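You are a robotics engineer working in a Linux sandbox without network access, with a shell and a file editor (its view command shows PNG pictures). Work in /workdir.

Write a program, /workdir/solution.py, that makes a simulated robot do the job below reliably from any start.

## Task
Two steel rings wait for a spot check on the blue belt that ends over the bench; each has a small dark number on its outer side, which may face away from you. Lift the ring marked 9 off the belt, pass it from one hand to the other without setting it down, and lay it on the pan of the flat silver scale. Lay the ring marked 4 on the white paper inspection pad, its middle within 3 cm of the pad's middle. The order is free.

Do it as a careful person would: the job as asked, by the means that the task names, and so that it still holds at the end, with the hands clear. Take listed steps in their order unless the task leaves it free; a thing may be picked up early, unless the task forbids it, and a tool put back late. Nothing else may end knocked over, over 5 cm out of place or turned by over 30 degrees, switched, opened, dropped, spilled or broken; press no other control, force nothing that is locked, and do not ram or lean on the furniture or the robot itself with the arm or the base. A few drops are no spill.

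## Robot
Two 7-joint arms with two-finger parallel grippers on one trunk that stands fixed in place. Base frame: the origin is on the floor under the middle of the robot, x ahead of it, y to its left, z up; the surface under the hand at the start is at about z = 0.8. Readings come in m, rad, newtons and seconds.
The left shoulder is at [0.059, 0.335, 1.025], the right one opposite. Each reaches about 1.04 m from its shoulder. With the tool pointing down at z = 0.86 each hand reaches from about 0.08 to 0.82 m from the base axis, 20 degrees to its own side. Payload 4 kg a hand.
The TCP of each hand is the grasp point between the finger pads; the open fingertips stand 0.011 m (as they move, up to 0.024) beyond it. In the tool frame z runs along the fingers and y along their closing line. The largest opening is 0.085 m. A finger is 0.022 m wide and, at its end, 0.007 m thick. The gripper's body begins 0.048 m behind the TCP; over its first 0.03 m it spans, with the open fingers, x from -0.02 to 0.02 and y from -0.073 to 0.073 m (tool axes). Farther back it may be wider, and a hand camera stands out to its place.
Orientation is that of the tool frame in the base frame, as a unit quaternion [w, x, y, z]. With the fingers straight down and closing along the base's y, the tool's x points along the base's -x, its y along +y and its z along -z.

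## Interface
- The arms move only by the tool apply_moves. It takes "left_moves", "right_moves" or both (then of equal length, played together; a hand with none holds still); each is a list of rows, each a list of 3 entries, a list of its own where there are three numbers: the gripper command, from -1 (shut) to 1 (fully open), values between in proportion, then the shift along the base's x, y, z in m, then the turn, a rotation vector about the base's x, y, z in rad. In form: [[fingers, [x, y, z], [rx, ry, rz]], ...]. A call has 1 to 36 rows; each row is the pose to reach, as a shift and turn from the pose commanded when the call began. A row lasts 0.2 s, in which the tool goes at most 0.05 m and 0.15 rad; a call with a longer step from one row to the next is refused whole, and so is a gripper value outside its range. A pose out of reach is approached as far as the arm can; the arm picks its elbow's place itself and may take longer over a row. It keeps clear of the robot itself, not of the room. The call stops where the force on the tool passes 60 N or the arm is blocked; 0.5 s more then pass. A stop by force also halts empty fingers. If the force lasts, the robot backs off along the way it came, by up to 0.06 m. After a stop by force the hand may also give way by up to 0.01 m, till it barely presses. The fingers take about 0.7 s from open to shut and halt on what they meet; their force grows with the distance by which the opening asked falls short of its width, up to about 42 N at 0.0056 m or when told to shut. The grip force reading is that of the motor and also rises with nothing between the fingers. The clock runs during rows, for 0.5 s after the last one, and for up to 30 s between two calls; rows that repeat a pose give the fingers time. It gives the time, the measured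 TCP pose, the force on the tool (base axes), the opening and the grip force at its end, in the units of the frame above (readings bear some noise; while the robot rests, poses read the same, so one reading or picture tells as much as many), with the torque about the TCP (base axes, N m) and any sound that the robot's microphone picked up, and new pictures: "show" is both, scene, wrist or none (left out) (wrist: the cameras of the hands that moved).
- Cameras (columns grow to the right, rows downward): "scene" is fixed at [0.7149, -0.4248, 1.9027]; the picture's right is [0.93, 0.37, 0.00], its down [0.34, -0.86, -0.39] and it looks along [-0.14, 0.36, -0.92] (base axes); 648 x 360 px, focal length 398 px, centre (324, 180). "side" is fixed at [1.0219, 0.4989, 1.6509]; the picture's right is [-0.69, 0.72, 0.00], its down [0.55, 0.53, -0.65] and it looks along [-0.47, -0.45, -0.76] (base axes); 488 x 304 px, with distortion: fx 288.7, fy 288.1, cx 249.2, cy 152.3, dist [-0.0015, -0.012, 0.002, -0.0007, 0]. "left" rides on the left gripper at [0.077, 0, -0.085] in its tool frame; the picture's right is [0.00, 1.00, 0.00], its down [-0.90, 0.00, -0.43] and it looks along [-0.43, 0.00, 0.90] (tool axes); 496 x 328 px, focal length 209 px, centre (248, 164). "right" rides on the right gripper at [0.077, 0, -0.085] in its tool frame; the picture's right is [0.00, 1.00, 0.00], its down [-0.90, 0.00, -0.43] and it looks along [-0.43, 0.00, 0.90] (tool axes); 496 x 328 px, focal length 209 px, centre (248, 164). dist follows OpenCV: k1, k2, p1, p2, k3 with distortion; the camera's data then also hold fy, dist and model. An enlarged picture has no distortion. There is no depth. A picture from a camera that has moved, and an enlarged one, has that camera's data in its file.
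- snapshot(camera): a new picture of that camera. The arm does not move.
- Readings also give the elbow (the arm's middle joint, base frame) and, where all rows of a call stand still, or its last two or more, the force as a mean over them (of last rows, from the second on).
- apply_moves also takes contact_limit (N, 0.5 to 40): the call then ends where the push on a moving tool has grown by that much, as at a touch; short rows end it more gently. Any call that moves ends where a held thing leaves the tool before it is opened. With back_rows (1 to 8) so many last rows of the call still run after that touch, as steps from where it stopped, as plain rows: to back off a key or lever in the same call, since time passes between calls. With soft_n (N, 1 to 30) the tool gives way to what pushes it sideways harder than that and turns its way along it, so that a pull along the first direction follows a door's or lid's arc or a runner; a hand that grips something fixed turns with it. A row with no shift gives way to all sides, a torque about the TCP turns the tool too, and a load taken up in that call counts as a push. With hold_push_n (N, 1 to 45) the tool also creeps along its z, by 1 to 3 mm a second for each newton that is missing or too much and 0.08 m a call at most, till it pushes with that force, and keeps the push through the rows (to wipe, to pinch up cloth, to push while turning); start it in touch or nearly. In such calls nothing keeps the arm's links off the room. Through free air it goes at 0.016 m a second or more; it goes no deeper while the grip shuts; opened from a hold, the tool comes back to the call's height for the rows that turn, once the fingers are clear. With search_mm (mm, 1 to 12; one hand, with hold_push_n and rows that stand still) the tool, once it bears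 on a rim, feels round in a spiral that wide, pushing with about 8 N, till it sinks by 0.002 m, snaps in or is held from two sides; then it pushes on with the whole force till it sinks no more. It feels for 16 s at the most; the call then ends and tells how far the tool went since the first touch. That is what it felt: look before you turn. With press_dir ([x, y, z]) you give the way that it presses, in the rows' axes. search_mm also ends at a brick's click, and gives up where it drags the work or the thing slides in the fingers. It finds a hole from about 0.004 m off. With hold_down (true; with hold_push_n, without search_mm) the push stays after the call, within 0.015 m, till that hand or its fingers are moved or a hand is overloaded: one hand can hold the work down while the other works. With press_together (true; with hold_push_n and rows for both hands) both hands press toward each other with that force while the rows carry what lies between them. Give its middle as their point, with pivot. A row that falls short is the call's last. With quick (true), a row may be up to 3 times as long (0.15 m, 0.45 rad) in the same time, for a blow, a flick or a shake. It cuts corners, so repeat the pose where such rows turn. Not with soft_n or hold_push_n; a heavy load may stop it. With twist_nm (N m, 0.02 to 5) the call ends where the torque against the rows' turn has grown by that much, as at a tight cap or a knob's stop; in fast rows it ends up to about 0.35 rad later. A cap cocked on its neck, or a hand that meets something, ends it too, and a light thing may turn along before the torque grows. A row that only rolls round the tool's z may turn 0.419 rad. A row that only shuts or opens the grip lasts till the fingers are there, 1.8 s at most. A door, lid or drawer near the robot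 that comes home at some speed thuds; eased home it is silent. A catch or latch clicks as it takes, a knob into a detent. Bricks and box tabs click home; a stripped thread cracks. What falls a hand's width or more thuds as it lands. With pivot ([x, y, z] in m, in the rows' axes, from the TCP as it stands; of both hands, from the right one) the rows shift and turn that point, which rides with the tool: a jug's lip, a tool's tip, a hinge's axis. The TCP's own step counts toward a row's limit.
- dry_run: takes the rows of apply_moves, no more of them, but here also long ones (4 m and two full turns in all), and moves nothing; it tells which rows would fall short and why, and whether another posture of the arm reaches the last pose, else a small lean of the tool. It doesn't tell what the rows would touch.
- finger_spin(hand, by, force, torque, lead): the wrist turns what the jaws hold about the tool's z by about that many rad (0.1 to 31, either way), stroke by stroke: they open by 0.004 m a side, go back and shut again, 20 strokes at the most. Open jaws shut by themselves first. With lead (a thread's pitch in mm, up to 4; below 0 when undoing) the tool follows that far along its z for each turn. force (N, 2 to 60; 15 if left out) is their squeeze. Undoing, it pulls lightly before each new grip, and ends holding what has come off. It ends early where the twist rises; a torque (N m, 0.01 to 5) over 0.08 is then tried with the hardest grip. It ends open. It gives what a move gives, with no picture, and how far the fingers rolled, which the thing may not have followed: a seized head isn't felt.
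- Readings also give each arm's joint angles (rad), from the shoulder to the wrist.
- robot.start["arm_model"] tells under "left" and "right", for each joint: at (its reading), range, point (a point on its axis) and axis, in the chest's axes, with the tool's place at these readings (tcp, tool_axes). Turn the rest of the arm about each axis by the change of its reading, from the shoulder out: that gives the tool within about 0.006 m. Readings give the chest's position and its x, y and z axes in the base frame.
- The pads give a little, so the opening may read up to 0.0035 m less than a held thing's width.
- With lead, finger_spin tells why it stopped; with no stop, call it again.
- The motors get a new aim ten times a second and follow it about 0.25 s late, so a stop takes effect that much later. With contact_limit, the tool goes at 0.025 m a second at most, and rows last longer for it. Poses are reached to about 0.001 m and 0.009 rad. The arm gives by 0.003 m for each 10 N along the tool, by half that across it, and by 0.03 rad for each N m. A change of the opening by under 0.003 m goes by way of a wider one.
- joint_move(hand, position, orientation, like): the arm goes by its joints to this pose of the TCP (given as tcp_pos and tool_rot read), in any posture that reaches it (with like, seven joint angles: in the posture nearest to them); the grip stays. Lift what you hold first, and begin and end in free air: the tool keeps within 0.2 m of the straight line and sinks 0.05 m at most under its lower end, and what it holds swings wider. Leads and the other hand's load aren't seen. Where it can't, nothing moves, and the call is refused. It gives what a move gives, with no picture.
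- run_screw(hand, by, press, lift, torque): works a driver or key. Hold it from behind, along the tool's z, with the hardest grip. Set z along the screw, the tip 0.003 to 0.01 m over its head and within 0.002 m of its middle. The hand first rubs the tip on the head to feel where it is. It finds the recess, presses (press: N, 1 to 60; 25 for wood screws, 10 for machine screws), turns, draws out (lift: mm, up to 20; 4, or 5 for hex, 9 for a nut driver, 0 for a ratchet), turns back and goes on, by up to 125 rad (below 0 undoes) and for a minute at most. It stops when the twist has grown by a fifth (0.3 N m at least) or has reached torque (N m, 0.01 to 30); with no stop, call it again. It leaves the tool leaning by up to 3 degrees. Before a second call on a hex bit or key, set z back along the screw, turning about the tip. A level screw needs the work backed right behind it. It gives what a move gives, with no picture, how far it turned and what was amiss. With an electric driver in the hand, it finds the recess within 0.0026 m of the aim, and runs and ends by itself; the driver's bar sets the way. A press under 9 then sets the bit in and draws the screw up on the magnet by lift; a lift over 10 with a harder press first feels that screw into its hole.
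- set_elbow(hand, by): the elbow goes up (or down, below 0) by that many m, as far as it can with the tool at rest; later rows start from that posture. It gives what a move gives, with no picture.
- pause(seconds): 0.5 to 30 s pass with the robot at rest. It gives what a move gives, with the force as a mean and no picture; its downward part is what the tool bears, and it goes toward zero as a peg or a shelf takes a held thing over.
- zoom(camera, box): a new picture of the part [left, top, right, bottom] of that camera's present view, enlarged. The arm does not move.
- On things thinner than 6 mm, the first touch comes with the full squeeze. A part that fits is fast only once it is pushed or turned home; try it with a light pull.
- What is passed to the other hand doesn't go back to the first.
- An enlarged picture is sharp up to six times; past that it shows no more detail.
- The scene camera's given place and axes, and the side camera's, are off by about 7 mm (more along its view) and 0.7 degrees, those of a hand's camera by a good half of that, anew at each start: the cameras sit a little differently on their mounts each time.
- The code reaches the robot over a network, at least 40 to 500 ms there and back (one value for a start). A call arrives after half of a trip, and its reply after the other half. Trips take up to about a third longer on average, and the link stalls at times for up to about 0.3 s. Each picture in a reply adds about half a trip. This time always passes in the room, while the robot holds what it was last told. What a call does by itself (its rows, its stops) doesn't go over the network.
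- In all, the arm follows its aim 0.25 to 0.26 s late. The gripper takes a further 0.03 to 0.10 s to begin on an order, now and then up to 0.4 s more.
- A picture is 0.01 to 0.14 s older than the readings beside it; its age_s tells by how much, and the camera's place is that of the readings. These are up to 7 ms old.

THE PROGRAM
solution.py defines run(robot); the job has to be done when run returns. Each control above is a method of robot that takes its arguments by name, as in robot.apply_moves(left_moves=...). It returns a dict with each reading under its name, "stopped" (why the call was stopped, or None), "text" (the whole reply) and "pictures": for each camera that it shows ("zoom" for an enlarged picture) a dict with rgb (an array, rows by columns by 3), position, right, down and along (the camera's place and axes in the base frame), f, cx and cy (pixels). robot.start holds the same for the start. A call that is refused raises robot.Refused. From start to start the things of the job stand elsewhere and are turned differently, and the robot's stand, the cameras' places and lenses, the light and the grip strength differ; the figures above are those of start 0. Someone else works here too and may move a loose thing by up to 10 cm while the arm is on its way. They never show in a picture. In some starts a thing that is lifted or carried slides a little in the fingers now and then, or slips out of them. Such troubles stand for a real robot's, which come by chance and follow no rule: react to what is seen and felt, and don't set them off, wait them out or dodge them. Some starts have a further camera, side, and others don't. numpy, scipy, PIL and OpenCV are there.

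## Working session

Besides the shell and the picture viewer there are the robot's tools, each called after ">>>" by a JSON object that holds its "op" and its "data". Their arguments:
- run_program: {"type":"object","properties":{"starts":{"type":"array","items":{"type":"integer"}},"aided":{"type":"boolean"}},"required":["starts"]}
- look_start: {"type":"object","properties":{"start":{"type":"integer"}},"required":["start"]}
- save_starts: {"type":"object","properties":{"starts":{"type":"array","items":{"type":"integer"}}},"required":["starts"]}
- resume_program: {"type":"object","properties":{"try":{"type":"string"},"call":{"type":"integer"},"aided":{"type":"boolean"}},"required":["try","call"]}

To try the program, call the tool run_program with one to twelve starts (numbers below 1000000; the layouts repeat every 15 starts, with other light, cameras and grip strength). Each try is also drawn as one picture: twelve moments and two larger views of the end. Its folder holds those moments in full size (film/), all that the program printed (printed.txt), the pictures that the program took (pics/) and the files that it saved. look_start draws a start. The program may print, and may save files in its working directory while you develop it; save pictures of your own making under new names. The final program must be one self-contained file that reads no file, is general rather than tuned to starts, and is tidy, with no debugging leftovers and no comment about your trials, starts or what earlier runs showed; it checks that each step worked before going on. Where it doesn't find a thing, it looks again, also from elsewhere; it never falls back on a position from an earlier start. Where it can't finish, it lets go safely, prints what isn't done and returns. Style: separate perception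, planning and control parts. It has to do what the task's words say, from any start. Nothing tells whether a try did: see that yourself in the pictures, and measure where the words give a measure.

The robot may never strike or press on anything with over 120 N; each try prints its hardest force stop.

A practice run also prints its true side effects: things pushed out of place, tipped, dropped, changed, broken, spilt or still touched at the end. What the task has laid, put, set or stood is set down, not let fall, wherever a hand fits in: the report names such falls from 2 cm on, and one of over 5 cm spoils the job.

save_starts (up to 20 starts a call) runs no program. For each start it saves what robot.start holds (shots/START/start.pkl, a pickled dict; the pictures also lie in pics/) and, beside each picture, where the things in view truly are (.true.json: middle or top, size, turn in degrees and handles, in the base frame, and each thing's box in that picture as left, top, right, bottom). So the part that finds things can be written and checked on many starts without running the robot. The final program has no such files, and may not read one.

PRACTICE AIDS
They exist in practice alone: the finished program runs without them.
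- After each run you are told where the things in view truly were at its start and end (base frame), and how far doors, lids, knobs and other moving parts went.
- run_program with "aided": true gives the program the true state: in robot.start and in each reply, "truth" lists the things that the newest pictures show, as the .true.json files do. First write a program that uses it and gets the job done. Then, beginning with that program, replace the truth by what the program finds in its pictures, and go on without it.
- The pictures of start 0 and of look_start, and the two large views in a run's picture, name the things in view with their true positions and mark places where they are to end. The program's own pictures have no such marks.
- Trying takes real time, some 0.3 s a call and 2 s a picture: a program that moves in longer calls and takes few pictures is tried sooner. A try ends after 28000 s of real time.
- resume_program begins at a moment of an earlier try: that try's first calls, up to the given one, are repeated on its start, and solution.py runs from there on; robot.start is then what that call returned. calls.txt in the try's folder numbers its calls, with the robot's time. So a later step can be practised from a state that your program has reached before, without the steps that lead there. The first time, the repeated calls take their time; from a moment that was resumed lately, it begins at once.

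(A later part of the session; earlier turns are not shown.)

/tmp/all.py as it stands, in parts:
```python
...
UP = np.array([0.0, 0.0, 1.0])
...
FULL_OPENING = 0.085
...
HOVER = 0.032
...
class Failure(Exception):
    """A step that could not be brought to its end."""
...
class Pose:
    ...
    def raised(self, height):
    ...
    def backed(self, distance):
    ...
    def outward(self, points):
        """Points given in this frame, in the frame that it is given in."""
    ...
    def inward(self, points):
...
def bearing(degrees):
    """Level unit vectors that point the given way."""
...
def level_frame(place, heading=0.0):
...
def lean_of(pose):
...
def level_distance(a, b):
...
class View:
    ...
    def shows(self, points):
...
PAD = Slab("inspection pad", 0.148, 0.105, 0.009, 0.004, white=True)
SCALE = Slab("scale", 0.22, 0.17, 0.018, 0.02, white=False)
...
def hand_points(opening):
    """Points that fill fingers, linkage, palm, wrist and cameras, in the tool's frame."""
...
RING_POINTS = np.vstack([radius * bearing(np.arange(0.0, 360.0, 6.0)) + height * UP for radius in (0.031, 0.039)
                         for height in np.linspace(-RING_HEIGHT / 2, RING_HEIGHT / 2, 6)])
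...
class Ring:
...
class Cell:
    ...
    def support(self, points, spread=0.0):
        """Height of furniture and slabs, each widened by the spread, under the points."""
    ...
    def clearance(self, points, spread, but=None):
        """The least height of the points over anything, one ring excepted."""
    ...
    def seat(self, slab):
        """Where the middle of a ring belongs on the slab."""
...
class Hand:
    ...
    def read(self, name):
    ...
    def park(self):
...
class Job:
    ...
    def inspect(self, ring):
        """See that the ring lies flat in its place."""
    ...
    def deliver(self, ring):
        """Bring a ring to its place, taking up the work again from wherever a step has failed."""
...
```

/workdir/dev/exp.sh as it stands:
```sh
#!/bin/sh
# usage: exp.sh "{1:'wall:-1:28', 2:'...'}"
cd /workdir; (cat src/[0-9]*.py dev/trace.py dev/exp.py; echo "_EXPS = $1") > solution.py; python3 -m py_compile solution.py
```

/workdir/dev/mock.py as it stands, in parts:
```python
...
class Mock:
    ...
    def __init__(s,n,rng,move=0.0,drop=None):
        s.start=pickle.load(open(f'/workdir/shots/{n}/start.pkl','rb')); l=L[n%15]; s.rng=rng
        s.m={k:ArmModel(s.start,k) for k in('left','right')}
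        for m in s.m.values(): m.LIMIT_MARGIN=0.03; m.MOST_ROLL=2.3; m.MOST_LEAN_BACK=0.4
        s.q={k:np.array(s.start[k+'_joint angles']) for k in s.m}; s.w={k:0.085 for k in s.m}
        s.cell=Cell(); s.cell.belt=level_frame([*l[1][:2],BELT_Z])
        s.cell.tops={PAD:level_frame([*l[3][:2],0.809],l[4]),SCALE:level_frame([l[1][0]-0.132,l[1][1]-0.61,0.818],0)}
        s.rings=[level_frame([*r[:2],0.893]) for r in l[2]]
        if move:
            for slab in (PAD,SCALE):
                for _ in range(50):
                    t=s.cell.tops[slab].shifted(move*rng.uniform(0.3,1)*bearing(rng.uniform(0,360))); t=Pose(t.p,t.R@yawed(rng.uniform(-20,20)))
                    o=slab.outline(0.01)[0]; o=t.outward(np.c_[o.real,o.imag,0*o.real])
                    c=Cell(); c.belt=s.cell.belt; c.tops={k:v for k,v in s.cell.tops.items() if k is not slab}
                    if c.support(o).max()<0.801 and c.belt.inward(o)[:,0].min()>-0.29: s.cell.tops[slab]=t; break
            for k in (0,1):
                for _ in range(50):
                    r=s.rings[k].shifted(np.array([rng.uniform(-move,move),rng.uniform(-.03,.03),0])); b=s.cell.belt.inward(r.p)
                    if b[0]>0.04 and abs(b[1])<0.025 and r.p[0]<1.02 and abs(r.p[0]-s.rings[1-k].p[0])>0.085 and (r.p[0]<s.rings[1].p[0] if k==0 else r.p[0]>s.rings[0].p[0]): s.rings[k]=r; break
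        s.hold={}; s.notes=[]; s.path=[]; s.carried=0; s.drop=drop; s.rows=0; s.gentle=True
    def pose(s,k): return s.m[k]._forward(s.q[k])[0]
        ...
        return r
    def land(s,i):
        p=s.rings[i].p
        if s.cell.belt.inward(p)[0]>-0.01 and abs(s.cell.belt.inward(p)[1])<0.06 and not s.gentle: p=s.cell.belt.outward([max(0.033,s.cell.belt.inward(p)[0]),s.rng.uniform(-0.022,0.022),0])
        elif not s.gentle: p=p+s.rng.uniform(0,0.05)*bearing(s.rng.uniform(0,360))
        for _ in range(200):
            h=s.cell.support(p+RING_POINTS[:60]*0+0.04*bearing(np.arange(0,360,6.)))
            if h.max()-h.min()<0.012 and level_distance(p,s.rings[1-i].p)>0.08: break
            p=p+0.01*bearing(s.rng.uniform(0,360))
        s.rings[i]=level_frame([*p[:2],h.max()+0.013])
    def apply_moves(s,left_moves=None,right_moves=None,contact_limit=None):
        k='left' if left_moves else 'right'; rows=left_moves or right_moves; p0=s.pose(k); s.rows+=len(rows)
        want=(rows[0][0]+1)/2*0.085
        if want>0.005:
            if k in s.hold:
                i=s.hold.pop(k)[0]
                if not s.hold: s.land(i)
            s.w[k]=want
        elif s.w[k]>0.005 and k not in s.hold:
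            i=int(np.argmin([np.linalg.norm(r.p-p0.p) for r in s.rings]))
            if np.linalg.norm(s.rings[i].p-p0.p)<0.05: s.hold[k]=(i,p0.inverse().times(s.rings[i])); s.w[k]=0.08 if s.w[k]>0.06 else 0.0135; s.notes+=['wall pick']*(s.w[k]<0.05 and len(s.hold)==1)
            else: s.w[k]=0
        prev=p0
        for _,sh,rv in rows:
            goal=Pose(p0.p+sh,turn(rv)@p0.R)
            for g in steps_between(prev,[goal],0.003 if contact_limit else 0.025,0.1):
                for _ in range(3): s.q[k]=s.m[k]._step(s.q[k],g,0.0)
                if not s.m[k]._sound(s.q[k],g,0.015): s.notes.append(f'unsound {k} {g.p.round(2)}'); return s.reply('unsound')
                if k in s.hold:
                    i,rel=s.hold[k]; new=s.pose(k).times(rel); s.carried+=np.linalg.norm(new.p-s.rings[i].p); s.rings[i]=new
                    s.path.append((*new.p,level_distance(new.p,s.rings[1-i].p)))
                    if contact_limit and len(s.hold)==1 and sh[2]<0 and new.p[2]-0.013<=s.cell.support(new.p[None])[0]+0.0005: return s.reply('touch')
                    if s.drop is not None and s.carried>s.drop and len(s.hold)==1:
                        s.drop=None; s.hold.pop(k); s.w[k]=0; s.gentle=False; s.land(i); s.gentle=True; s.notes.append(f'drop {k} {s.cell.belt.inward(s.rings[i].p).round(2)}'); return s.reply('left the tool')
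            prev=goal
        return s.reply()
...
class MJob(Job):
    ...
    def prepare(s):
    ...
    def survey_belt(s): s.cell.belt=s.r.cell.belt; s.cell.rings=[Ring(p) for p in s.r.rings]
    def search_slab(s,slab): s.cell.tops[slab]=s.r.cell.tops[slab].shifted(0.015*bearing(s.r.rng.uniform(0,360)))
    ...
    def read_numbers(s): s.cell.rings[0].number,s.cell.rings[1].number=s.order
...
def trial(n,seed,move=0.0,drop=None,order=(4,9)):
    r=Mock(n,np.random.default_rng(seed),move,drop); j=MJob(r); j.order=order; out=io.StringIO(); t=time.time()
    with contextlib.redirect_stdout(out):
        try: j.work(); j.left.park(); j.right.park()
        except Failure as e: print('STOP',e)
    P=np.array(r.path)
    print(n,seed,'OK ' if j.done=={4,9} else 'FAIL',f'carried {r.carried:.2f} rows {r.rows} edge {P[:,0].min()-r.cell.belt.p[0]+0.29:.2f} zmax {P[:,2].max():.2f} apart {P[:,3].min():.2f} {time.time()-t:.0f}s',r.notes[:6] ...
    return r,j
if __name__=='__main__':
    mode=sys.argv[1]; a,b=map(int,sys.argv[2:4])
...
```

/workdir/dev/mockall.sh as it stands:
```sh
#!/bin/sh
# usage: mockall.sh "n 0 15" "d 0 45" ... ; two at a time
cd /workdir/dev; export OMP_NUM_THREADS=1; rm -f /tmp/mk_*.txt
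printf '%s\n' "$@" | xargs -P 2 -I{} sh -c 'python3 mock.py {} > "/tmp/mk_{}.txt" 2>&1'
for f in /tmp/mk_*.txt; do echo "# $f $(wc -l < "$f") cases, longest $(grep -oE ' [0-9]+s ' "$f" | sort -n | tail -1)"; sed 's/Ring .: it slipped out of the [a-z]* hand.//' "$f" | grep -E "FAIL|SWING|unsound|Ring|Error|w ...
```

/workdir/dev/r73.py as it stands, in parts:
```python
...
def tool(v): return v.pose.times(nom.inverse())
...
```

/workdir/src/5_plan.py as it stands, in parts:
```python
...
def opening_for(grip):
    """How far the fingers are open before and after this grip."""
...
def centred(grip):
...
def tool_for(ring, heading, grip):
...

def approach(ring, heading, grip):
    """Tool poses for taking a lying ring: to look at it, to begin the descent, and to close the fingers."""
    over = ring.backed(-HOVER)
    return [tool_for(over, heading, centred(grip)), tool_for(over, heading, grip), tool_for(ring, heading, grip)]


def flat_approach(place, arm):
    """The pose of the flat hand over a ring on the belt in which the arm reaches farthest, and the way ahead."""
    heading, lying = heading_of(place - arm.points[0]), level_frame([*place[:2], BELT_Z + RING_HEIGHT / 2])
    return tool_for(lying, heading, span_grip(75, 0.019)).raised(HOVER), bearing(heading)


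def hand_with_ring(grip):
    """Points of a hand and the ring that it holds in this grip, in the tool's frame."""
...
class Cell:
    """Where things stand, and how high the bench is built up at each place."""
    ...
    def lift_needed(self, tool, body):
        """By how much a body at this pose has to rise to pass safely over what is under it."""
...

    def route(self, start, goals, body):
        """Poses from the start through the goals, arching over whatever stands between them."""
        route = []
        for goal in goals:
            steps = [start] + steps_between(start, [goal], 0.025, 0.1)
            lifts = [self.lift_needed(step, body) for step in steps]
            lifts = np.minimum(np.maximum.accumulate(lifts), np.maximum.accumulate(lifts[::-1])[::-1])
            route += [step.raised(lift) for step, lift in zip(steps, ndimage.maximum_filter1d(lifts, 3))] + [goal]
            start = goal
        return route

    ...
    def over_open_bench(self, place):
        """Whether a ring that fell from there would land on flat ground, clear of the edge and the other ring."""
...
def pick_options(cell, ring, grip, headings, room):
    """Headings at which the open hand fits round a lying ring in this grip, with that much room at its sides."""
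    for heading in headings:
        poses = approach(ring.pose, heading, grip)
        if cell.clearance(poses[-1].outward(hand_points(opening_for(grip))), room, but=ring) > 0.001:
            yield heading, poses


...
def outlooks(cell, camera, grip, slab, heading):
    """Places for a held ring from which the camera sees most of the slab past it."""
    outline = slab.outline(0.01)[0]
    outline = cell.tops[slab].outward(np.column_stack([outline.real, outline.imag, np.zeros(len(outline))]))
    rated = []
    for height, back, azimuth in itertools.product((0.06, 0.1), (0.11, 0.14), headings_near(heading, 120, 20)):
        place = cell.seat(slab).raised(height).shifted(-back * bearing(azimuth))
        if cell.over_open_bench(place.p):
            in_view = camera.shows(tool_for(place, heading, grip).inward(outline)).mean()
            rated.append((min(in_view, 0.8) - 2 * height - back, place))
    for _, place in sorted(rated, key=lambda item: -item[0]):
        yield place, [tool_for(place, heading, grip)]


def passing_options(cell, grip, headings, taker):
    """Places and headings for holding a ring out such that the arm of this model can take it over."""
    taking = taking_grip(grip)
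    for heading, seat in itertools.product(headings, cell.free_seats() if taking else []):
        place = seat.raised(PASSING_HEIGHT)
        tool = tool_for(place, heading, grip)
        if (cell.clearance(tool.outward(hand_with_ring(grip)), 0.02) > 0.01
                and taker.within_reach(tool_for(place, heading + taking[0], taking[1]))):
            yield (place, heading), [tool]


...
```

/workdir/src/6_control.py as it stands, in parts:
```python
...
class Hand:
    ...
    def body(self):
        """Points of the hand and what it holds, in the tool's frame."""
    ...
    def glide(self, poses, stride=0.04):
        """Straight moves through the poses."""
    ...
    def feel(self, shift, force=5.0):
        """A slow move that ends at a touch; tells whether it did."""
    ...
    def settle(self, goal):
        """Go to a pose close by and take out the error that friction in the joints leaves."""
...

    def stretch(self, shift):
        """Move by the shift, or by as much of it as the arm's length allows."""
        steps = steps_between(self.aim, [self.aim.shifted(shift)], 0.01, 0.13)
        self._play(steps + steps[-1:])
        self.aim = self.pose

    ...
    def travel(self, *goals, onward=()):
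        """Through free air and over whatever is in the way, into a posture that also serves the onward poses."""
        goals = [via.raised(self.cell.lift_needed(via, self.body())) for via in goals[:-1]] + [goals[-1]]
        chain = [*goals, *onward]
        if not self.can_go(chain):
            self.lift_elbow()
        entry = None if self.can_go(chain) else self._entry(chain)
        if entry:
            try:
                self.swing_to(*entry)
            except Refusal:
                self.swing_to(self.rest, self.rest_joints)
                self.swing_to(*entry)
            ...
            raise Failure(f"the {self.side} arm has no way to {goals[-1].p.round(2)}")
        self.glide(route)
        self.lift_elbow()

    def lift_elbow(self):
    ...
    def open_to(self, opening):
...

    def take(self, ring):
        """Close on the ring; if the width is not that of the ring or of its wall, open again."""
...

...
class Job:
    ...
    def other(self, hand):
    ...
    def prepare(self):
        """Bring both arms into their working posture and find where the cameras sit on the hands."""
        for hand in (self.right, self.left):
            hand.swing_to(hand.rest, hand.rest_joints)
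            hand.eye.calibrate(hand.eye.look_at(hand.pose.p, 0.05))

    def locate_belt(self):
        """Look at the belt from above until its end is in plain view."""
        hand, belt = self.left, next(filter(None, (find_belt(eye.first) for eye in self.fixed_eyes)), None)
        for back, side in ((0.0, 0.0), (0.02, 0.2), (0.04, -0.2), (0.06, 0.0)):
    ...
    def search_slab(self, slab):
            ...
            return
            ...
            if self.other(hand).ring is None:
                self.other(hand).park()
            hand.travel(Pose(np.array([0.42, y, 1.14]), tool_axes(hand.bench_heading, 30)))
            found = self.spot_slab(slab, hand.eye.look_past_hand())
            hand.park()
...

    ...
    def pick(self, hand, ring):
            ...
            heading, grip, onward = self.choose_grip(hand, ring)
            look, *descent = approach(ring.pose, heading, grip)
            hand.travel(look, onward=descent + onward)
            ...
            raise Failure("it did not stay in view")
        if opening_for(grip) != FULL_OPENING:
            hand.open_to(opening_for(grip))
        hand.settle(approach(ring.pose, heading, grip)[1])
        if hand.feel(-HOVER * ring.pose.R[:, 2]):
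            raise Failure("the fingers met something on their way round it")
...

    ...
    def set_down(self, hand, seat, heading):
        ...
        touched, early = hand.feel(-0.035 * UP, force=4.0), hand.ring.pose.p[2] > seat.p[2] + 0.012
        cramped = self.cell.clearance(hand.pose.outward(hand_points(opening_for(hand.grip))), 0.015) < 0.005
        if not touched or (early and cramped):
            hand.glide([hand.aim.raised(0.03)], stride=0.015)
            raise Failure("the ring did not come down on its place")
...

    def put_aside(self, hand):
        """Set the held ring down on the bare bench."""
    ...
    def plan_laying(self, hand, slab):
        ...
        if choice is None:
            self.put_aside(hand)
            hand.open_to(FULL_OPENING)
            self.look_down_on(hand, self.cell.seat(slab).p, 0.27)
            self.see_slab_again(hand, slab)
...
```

View /workdir/runs/034_start111/film.png

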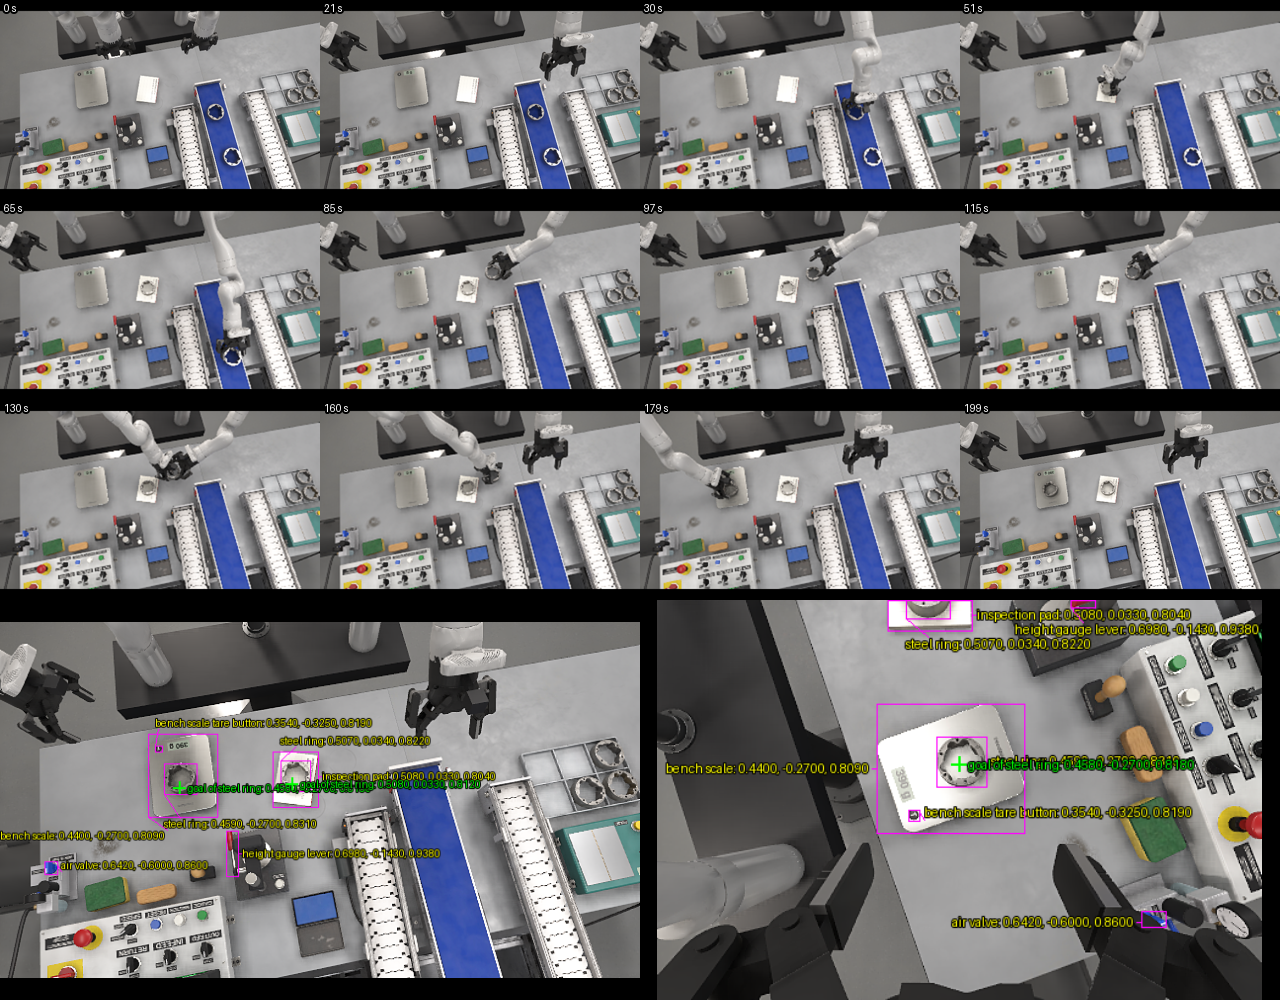

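```bash
cd /workdir/dev && python3 - <<'E'
s=open('mock.py').read()
s=s.replace("""    def land(s,i):""","""    def bump(s,k,guarded):
        import inspect
        pts=hand_points(round(float(s.w[k]),3)); p=s.pose(k)
        if p.p[2]>1.12: return
        pts=p.outward(pts)
        if k in s.hold: pts=np.vstack([pts,s.rings[s.hold[k][0]].outward(RING_POINTS)+0.0015*UP])
        held=[h[0] for h in s.hold.values()]
        s.cell.rings=[Ring(r) for i,r in enumerate(s.rings) if i not in held and level_distance(r.p,p.p)>0.05]
        c=s.cell.clearance(pts,0.0); kind='HIT' if c<-0.002 else 'GRAZE' if not guarded and s.cell.clearance(pts,0.004)<-0.003 else None
        if kind:
            st=[f.function for f in inspect.stack(0)][2:7]; st=[f for f in st if f not in('_call','_play','glide')]
            n=f"{kind}{'g'*guarded} {k[0]} {'<'.join(st)}"
            if n not in s.hits: s.hits[n]=f"{s.cell.belt.inward(p.p).round(2)[:2]}"
    def land(s,i):""")
s=s.replace("s.hold={}; s.notes=[];","s.hits={}; s.hold={}; s.notes=[];")
s=s.replace("""                if k in s.hold:
                    i,rel""","""                if k in s.hold: s.rings[s.hold[k][0]]=s.rings[s.hold[k][0]]
                if k not in s.hold: s.bump(k,bool(contact_limit))
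                if k in s.hold:
                    i,rel""")
s=s.replace("""                    s.path.append((*new.p""","""                    if not contact_limit and sh[2]<=0.0001 or new.p[2]>s.cell.support(new.p[None])[0]+0.017: s.bump(k,bool(contact_limit))
                    s.path.append((*new.p""")
s=s.replace("r.notes[:6],out","r.notes[:6],r.hits or '',out")
s=s.replace("                if k in s.hold: s.rings[s.hold[k][0]]=s.rings[s.hold[k][0]]\n","")
open('mock.py','w').write(s)
E
sed -i 's/FAIL|SWING/HIT|GRAZE|FAIL|SWING/' mockall.sh
cat > fallen.py <<'E'
"""A ring lies at a random place on the bench close to something; deliver it in the mock."""
from mock import *
def case(k):
    rng=np.random.default_rng(k); n=k%15
    r=Mock(n,rng,0.1*(k%2)); kind=('9l','4l','9r')[k//15%3]
    r.rings[0]=r.cell.seat(PAD) if kind!='4l' else r.rings[1]
    while True:
        p=r.cell.belt.outward([rng.uniform(-0.2,0.08),rng.uniform(-0.7,-0.1) if kind=='9r' else rng.uniform(-0.45,0.1),0])
        rim=p+0.041*bearing(np.arange(0,360,6.)); h=r.cell.support(rim)
        tall=r.cell.support(p+0.1*bearing(np.arange(0,360,6.))).max()>0.85
        if h.max()-h.min()<0.001 and h.max()<0.83 and level_distance(p,r.rings[0].p)>0.082 and tall: break
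    r.rings[1]=level_frame([*p[:2],h.max()+0.013]); at=r.cell.belt.inward(p)[:2].round(3)
    j=MJob(r); j.order=(9,4) if kind=='4l' else (4,9); log=[]; cg=j.choose_grip
    def g(h,ring):
        o=cg(h,ring); log.append(f"{'span' if abs(o[1].p[1])<.01 else 'wall%+d'%np.sign(o[1].p[1])}{180-lean_of(o[1]):.0f}h{o[0]:.0f}{'' if o[2] else '!'}"); return o
    j.choose_grip=g; out=io.StringIO()
    if k%4==3: r.drop=rng.uniform(0.005,0.04)
    with contextlib.redirect_stdout(out):
        j.prepare(); j.survey_belt(); j.search_slab(PAD); j.search_slab(SCALE); j.read_numbers()
        ring=j.cell.rings[1]; ring.passed=kind=='9r'; ring.lost=True; j.deliver(ring); j.left.park(); j.right.park()
    print(k,kind,at,'OK' if j.done else 'FAIL',log[:3],[x for x in r.notes if x!='wall pick'][:2],r.hits or '',out.getvalue().replace('\n',' ')[:120],flush=True)
if __name__=='__main__':
    for k in (range(*map(int,sys.argv[1].split(':'))) if ':' in sys.argv[1] else map(int,sys.argv[1:])): case(k)
E
export OMP_NUM_THREADS=1; nproc; (timeout 550 python3 fallen.py 0:45:2 > /tmp/f0.txt 2>&1 & timeout 550 python3 fallen.py 1:45:2 > /tmp/f1.txt 2>&1; wait); cat /tmp/f0.txt /tmp/f1.txt | sort -n | cut -c1-330
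```

```text
1
0 9l [ 0.004 -0.353] OK ['span53h-80'] []  
1 9l [-0.064  0.089] OK ['span53h-80'] []  
2 9l [-0.079 -0.082] OK ['wall-140h-80'] [] {'HIT l travel<pick': '[-0.08 -0.07]', 'GRAZE l open_to<take<pick': '[-0.11 -0.08]'} 
3 9l [-0.079 -0.127] OK ['wall-140h-80', 'span53h-80'] ['drop left [-0.09 -0.15 -0.06]', 'swing left'] {'HIT l travel<pick': '[-0.08 -0.12]'} Ring 9: it slipped out of the left hand. 
4 9l [-0.079 -0.016] OK ['wall-140h-80'] [] {'HIT l travel<pick': '[-0.08 -0.01]'} 
5 9l [-0.078  0.086] OK ['span53h-80'] ['swing left']  
6 9l [ 0.013 -0.153] OK ['wall-140h-30'] [] {'HIT l travel<pick': '[ 0.01 -0.15]', 'GRAZE l open_to<pick<deliver': '[ 0.01 -0.15]'} 
7 9l [ 0.008 -0.4  ] OK ['span53h-50', 'span53h-70'] ['drop left [-0.01 -0.41 -0.07]']  Ring 9: it slipped out of the left hand. 
8 9l [-0.108  0.093] OK ['span53h-80'] []  
9 9l [-0.112 -0.062] OK ['span53h-80'] ['swing left']  
10 9l [-0.081  0.076] OK ['span53h-80'] []  
11 9l [-0.012 -0.168] OK ['wall-140h-70', 'wall-140h-80'] ['drop left [-0.02 -0.17 -0.07]'] {'GRAZE l travel<pick': '[-0.01 -0.16]', 'GRAZE l open_to<pick<deliver': '[-0.01 -0.16]', 'HIT l travel<pick': '[-0.03 -0.16]', 'HIT l open_to<pick<deliver': '[-0.03 -0.16]'} Ring 9: it slipped out of the left hand. 
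12 9l [-0.069  0.06 ] OK ['span53h-50'] ['swing left']  
13 9l [-0.032 -0.347] OK ['span53h-70'] []  
14 9l [-0.02  -0.148] OK ['wall-140h-50'] [] {'GRAZE l travel<pick': '[-0.03 -0.14]', 'HIT l travel<pick': '[-0.03 -0.14]', 'HIT l open_to<pick<deliver': '[-0.03 -0.14]', 'HIT l settle<pick': '[-0.03 -0.15]'} 
15 4l [-0.025 -0.258] OK ['span25h-80', 'span25h-80'] ['drop left [-0.02 -0.31 -0.07]']  Ring 4: it slipped out of the left hand. 
16 4l [ 0.015 -0.223] OK ['span25h-40'] []  
17 4l [-0.1    0.024] OK ['span25h-80'] []  
18 4l [-0.088 -0.055] OK ['span25h-50'] [] {'HIT l travel<carry': '[ 0.02 -0.16]'} 
19 4l [-0.085 -0.113] OK ['span25h-50', 'span25h-80'] ['drop left [-0.1  -0.13 -0.07]']  Ring 4: it slipped out of the left hand. 
20 4l [-0.006 -0.203] OK ['span25h-70'] []  
21 4l [ 0.02  -0.347] OK ['span25h-80'] []  
22 4l [-0.071  0.093] OK ['span25h-80'] []  
23 4l [ 0.032 -0.311] OK ['span25h-20', 'span25h-80'] ['drop left [-0.   -0.35 -0.07]']  Ring 4: it slipped out of the left hand. 
24 4l [-0.042 -0.137] OK ['span25h-10'] []  
25 4l [-0.025 -0.117] OK ['span25h30'] []  
26 4l [ 0.028 -0.148] OK ['span25h20'] [] {'GRAZE l open_to<take<pick': '[ 0.03 -0.15]', 'GRAZE l travel<carry': '[ 0.02 -0.27]'} 
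27 4l [ 0.016 -0.119] OK ['wall-128h0', 'wall-128h0'] ['drop left [ 0.01 -0.12 -0.07]'] {'HIT l travel<pick': '[ 0.01 -0.12]', 'HIT l open_to<pick<deliver': '[ 0.01 -0.12]', 'GRAZE l settle<pick': '[ 0.01 -0.13]', 'GRAZE l open_to<take<pick': '[ 0.01 -0.15]', 'GRAZE l pick<deliver': '[ 0.01 -0.15]', 'GRAZE l open_to<back_off<del
28 4l [ 0.014 -0.432] OK ['span25h-30'] []  
29 4l [-0.03  -0.112] OK ['span25h20'] [] {'GRAZE l open_to<take<pick': '[-0.03 -0.11]', 'GRAZE l pick<deliver': '[-0.03 -0.11]', 'GRAZE l travel<carry': '[-0.03 -0.11]'} 
30 9r [ 0.019 -0.179] OK ['span25h30'] []  
31 9r [-0.007 -0.187] OK ['span25h70', 'span25h70'] ['drop right [-0.02 -0.21 -0.07]']  Ring 9: it slipped out of the right hand. 
32 9r [ 0.071 -0.297] OK ['wall-128h-10'] [] {'HIT r travel<pick': '[ 0.07 -0.3 ]', 'HIT r open_to<pick<deliver': '[ 0.07 -0.3 ]'} 
33 9r [ 0.025 -0.688] OK ['span25h70'] []  
34 9r [-0.054 -0.122] OK ['span25h70'] []  
35 9r [-0.037 -0.355] OK ['span25h70', 'span25h70'] ['drop right [-0.05 -0.34 -0.07]']  Ring 9: it slipped out of the right hand. 
36 9r [-0.016 -0.139] OK ['span25h70'] []  
37 9r [-0.088 -0.104] OK ['span25h70'] []  
38 9r [ 0.002 -0.319] OK ['span25h50'] []  
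39 9r [ 0.025 -0.237] OK ['span25h40', 'span25h50'] ['drop right [ 0.   -0.22 -0.07]']  Ring 9: it slipped out of the right hand. 
40 9r [ 0.023 -0.597] OK ['span25h50'] [] {'HITg r feel<pick<deliver': '[ 0.02 -0.6 ]', 'GRAZE r open_to<take<pick': '[ 0.02 -0.6 ]'} 
41 9r [-0.034 -0.115] OK ['span25h70'] []  
42 9r [ 0.013 -0.228] OK ['span25h60'] []  
43 9r [ 0.013 -0.624] OK ['span25h70', 'span25h70'] ['drop right [ 0.01 -0.63 -0.07]'] {'HITg r feel<pick<deliver': '[ 0.01 -0.63]', 'HIT r open_to<take<pick': '[ 0.01 -0.63]'} Ring 9: it slipped out of the right hand. 
44 9r [-0.01 -0.33] OK ['span25h60'] []  
```

```bash
cd /workdir && python3 - <<'E'
p='src/5_plan.py'; s=open(p).read()
old=s[s.index("def approach(ring, heading, grip):"):s.index("def flat_approach")]
new='''def approach(cell, ring, heading, grip):
    """Tool poses for taking a lying ring: to look at it with the hand wide open, to begin the descent, and to close."""
    over = ring.backed(-HOVER)
    look = tool_for(over, heading, centred(grip))
    if opening_for(grip) != FULL_OPENING:
        look = look.raised(cell.lift_needed(look, hand_points(FULL_OPENING)))
    return [look, tool_for(over, heading, grip), tool_for(ring, heading, grip)]


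'''
s=s.replace(old,new)
s=s.replace('''        poses = approach(ring.pose, heading, grip)
        if cell.clearance(poses[-1].outward(hand_points(opening_for(grip))), room, but=ring) > 0.001:
            yield heading, poses
''','''        tool = tool_for(ring.pose, heading, grip)
        if cell.clearance(tool.outward(hand_points(opening_for(grip))), room, but=ring) > 0.001:
            yield heading, approach(cell, ring.pose, heading, grip)
''')
s=s.replace('''    def route(self, start, goals, body):''','''    def cramped(self, tool, body):
        """Whether a body at this pose is close beside something that stands higher."""
        return self.clearance(tool.outward(body), 0.015) < 0.005

    def route(self, start, goals, body):''')
open(p,'w').write(s)

p='src/6_control.py'; s=open(p).read()
s=s.replace('''        self.glide(route)
        self.lift_elbow()
''','''        if self.cell.cramped(route[-1], self.body()):
            self.glide(route[:-1])
            if self.feel(route[-1].p - route[-2].p):
                raise Failure(f"the {self.side} hand met something on its way down")
        else:
            self.glide(route)
        self.lift_elbow()
''')
s=s.replace('''    def take(self, ring):''','''    def open_wide(self):
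        """Open the fingers fully, having risen to where they have room for that."""
        if self.asked_opening < FULL_OPENING:
            self.glide([self.aim.raised(self.cell.lift_needed(self.aim, hand_points(FULL_OPENING)))])
            self.open_to(FULL_OPENING)

    def take(self, ring):''')
s=s.replace('''        self.other(hand).park()
        hand.open_to(FULL_OPENING)
''','''        self.other(hand).park()
        hand.open_wide()
''')
s=s.replace('''            self.put_aside(hand)
            hand.open_to(FULL_OPENING)
''','''            self.put_aside(hand)
            hand.open_wide()
''')
s=s.replace("look, *descent = approach(ring.pose, heading, grip)","look, *descent = approach(self.cell, ring.pose, heading, grip)")
s=s.replace('''        if opening_for(grip) != FULL_OPENING:
            hand.open_to(opening_for(grip))
        hand.settle(approach(ring.pose, heading, grip)[1])
''','''        _, over, _ = approach(self.cell, ring.pose, heading, grip)
        if opening_for(grip) != FULL_OPENING:
            hand.open_to(opening_for(grip))
            hand.travel(over)
        hand.settle(over)
''')
s=s.replace('''        cramped = self.cell.clearance(hand.pose.outward(hand_points(opening_for(hand.grip))), 0.015) < 0.005
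        if not touched or (early and cramped):
''','''        if not touched or (early and self.cell.cramped(hand.pose, hand_points(opening_for(hand.grip)))):
''')
s=s.replace('''        for hand in (self.right, self.left):
            if hand.ring is None and hand.aim.p[2] < Cell.HIGHEST:
                with suppress(Failure):
                    hand.open_to(hand.asked_opening or FULL_OPENING)
                    narrow = hand.asked_opening < FULL_OPENING
                    hand.glide([hand.aim.backed(0.07) if narrow else hand.aim.raised(0.04).backed(0.01)], stride=0.015)
''','''        together = level_distance(self.left.aim.p, self.right.aim.p) < 0.15
        for hand in (self.right, self.left):
            if hand.ring is None and hand.aim.p[2] < Cell.HIGHEST:
                with suppress(Failure):
                    hand.open_to(hand.asked_opening or opening_for(hand.grip))
                    if together and hand.asked_opening < FULL_OPENING:
                        hand.glide([hand.aim.backed(0.07)], stride=0.015)
                    else:
                        hand.rise(0.04)
''')
s=s.replace('''    def stretch(self, shift):''','''    def rise(self, height):
        """Go up slowly, and a little back as well unless something stands close by."""
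        back = 0.0 if self.cell.cramped(self.aim.raised(0.02), self.body()) else 0.01
        self.glide([self.aim.raised(height).backed(back)], stride=0.015)

    def stretch(self, shift):''')
open(p,'w').write(s)
E
diff <(cat backup/v4/[0-9]*.py) <(cat src/[0-9]*.py) | grep -c '^[<>]'; grep -n "approach(" src/*.py dev/exp.py
cd dev; export OMP_NUM_THREADS=1; timeout 570 python3 fallen.py 2 3 4 6 11 14 18 26 27 29 32 40 43 | cut -c1-400
```

```text
61
src/5_plan.py:174:def approach(cell, ring, heading, grip):
src/5_plan.py:183:def flat_approach(place, arm):
src/5_plan.py:349:            yield heading, approach(cell, ring.pose, heading, grip)
src/6_control.py:474:        hand.travel(flat_approach(ring.pose.p, hand.model)[0].backed(0.06))
src/6_control.py:477:        over, ahead = flat_approach(ring.pose.p, hand.model)
src/6_control.py:506:            look, *descent = approach(self.cell, ring.pose, heading, grip)
src/6_control.py:512:        _, over, _ = approach(self.cell, ring.pose, heading, grip)
dev/exp.py:76:                        hand.travel(flat_approach(ring.pose.p, hand.model)[0].backed(0.06))
dev/exp.py:78:                    over, ahead = flat_approach(ring.pose.p, hand.model)
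2 9l [-0.079 -0.082] OK ['wall-140h-80'] [] {'GRAZE l open_to<take<pick': '[-0.11 -0.08]'} 
3 9l [-0.079 -0.127] OK ['wall-140h-80', 'span53h-80'] ['drop left [-0.09 -0.15 -0.06]', 'swing left']  Ring 9: it slipped out of the left hand. 
4 9l [-0.079 -0.016] OK ['wall-140h-80'] []  
6 9l [ 0.013 -0.153] OK ['wall-140h-30'] []  
11 9l [-0.012 -0.168] OK ['wall-140h-70', 'wall-140h-80'] ['drop left [-0.02 -0.17 -0.07]']  Ring 9: it slipped out of the left hand. 
14 9l [-0.02  -0.148] OK ['wall-140h-50'] []  
18 4l [-0.088 -0.055] OK ['span25h-50'] [] {'HITg l feel<travel<carry': '[ 0.02 -0.16]'} 
26 4l [ 0.028 -0.148] OK ['span25h20'] [] {'GRAZE l open_to<take<pick': '[ 0.03 -0.15]'} 
27 4l [ 0.016 -0.119] OK ['wall-128h0', 'wall-128h0'] ['drop left [ 0.01 -0.12 -0.07]'] {'GRAZE l open_to<take<pick': '[ 0.01 -0.15]', 'GRAZE l pick<deliver': '[ 0.01 -0.15]', 'GRAZE l travel<carry': '[ 0.   -0.15]'} Ring 4: it slipped out of the left hand. 
29 4l [-0.03  -0.112] OK ['span25h20'] [] {'GRAZE l open_to<take<pick': '[-0.03 -0.11]', 'GRAZE l pick<deliver': '[-0.03 -0.11]', 'GRAZE l travel<carry': '[-0.03 -0.11]'} 
32 9r [ 0.071 -0.297] OK ['wall-128h-10'] []  
40 9r [ 0.023 -0.597] OK ['span25h50'] [] {'HITg r feel<pick<deliver': '[ 0.02 -0.6 ]', 'GRAZE r open_to<take<pick': '[ 0.02 -0.6 ]'} 
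43 9r [ 0.013 -0.624] OK ['span25h70', 'span25h70'] ['drop right [ 0.01 -0.63 -0.07]'] {'HITg r feel<pick<deliver': '[ 0.01 -0.63]', 'HIT r open_to<take<pick': '[ 0.01 -0.63]'} Ring 9: it slipped out of the right hand. 
```

```bash
cd /workdir && python3 - <<'E'
p='src/5_plan.py'; s=open(p).read()
old='''        if cell.over_open_bench(place.p):
            in_view = camera.shows(tool_for(place, heading, grip).inward(outline)).mean()
            rated.append((min(in_view, 0.8) - 2 * height - back, place))
'''
new='''        tool = tool_for(place, heading, grip)
        if cell.over_open_bench(place.p) and not cell.cramped(tool, hand_with_ring(grip)):
            rated.append((min(camera.shows(tool.inward(outline)).mean(), 0.8) - 2 * height - back, place))
'''
assert old in s
open(p,'w').write(s.replace(old,new))
E
cd dev; export OMP_NUM_THREADS=1; (python3 fallen.py 18; python3 fallen.py 45:225) > /tmp/f2.txt 2>&1; wc -l /tmp/f2.txt; grep -E "HIT|FAIL|Error|SWING|unsound" /tmp/f2.txt | cut -c1-380
```

```text
Still running in the background as job /tmp/bash_jobs.1000/249d6c7d0a01 (pid 8207).
```

```bash
cat /tmp/bash_jobs.1000/249d6c7d0a01/stdout; head -1 /tmp/f2.txt; grep -c GRAZE /tmp/f2.txt; grep GRAZE /tmp/f2.txt | grep -oE "GRAZE [lr] [a-z_<]+" | sort | uniq -c; grep -E "Ring" /tmp/f2.txt | sed 's/Ring .: it slipped out of the [a-z]* hand.//' | grep Ring | cut -c1-300
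```

```text
181 /tmp/f2.txt
87 9r [-0.001 -0.324] OK ['span25h50', 'span25h10'] ['drop right [ 0.03 -0.32 -0.07]'] {'HITg r feel<pick<deliver': '[ 0.03 -0.32]', 'HIT r open_to<take<pick': '[ 0.03 -0.32]'} Ring 9: it slipped out of the right hand. 
18 4l [-0.088 -0.055] OK ['span25h-50'] []  
22
     12 GRAZE l open_to<take<pick
      8 GRAZE l pick<deliver
      3 GRAZE l travel<carry
      9 GRAZE r open_to<take<pick
      7 GRAZE r pick<deliver
```

```bash
cd /workdir
timeout 575 dev/mockall.sh "n 0 15" "md 0 15"
```

```text
# /tmp/mk_md 0 15.txt 15 cases, longest  8s 
10 10 OK  carried 2.11 rows 391 edge 0.12 zmax 0.94 apart 0.11 7s ['drop left [-0.06  0.04 -0.07]'] {'GRAZE l open_to<take<pick': '[-0.07  0.05]', 'GRAZE l pick<deliver': '[-0.07  0.05]'}  
14 14 OK  carried 2.12 rows 415 edge 0.12 zmax 0.94 apart 0.10 8s ['drop left [ 0.04 -0.02  0.01]', 'wall pick', 'swing left']   
# /tmp/mk_n 0 15.txt 15 cases, longest  6s 
11 11 OK  carried 1.89 rows 334 edge 0.12 zmax 0.94 apart 0.10 6s [] {'GRAZE l open_to<take<pick': '[0.03 0.  ]'} 
```

```bash
cd /workdir && dev/exp.sh "{11:'drop:9:l:belt:-0.066:-0.02:0.015:-70', 2:'drop:9:l:belt:-0.075:-0.08:0.015:-70', 3:'drop:9:l:belt:-0.02:-0.15:0.02:-60', 4:'drop:4:l:belt:0.012:-0.125:0.035:-30', 5:'wall:-1:40', 6:'drop:9:l:belt:-0.07:0.055:0.015:-70'}" && echo built
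```

```text
built
```

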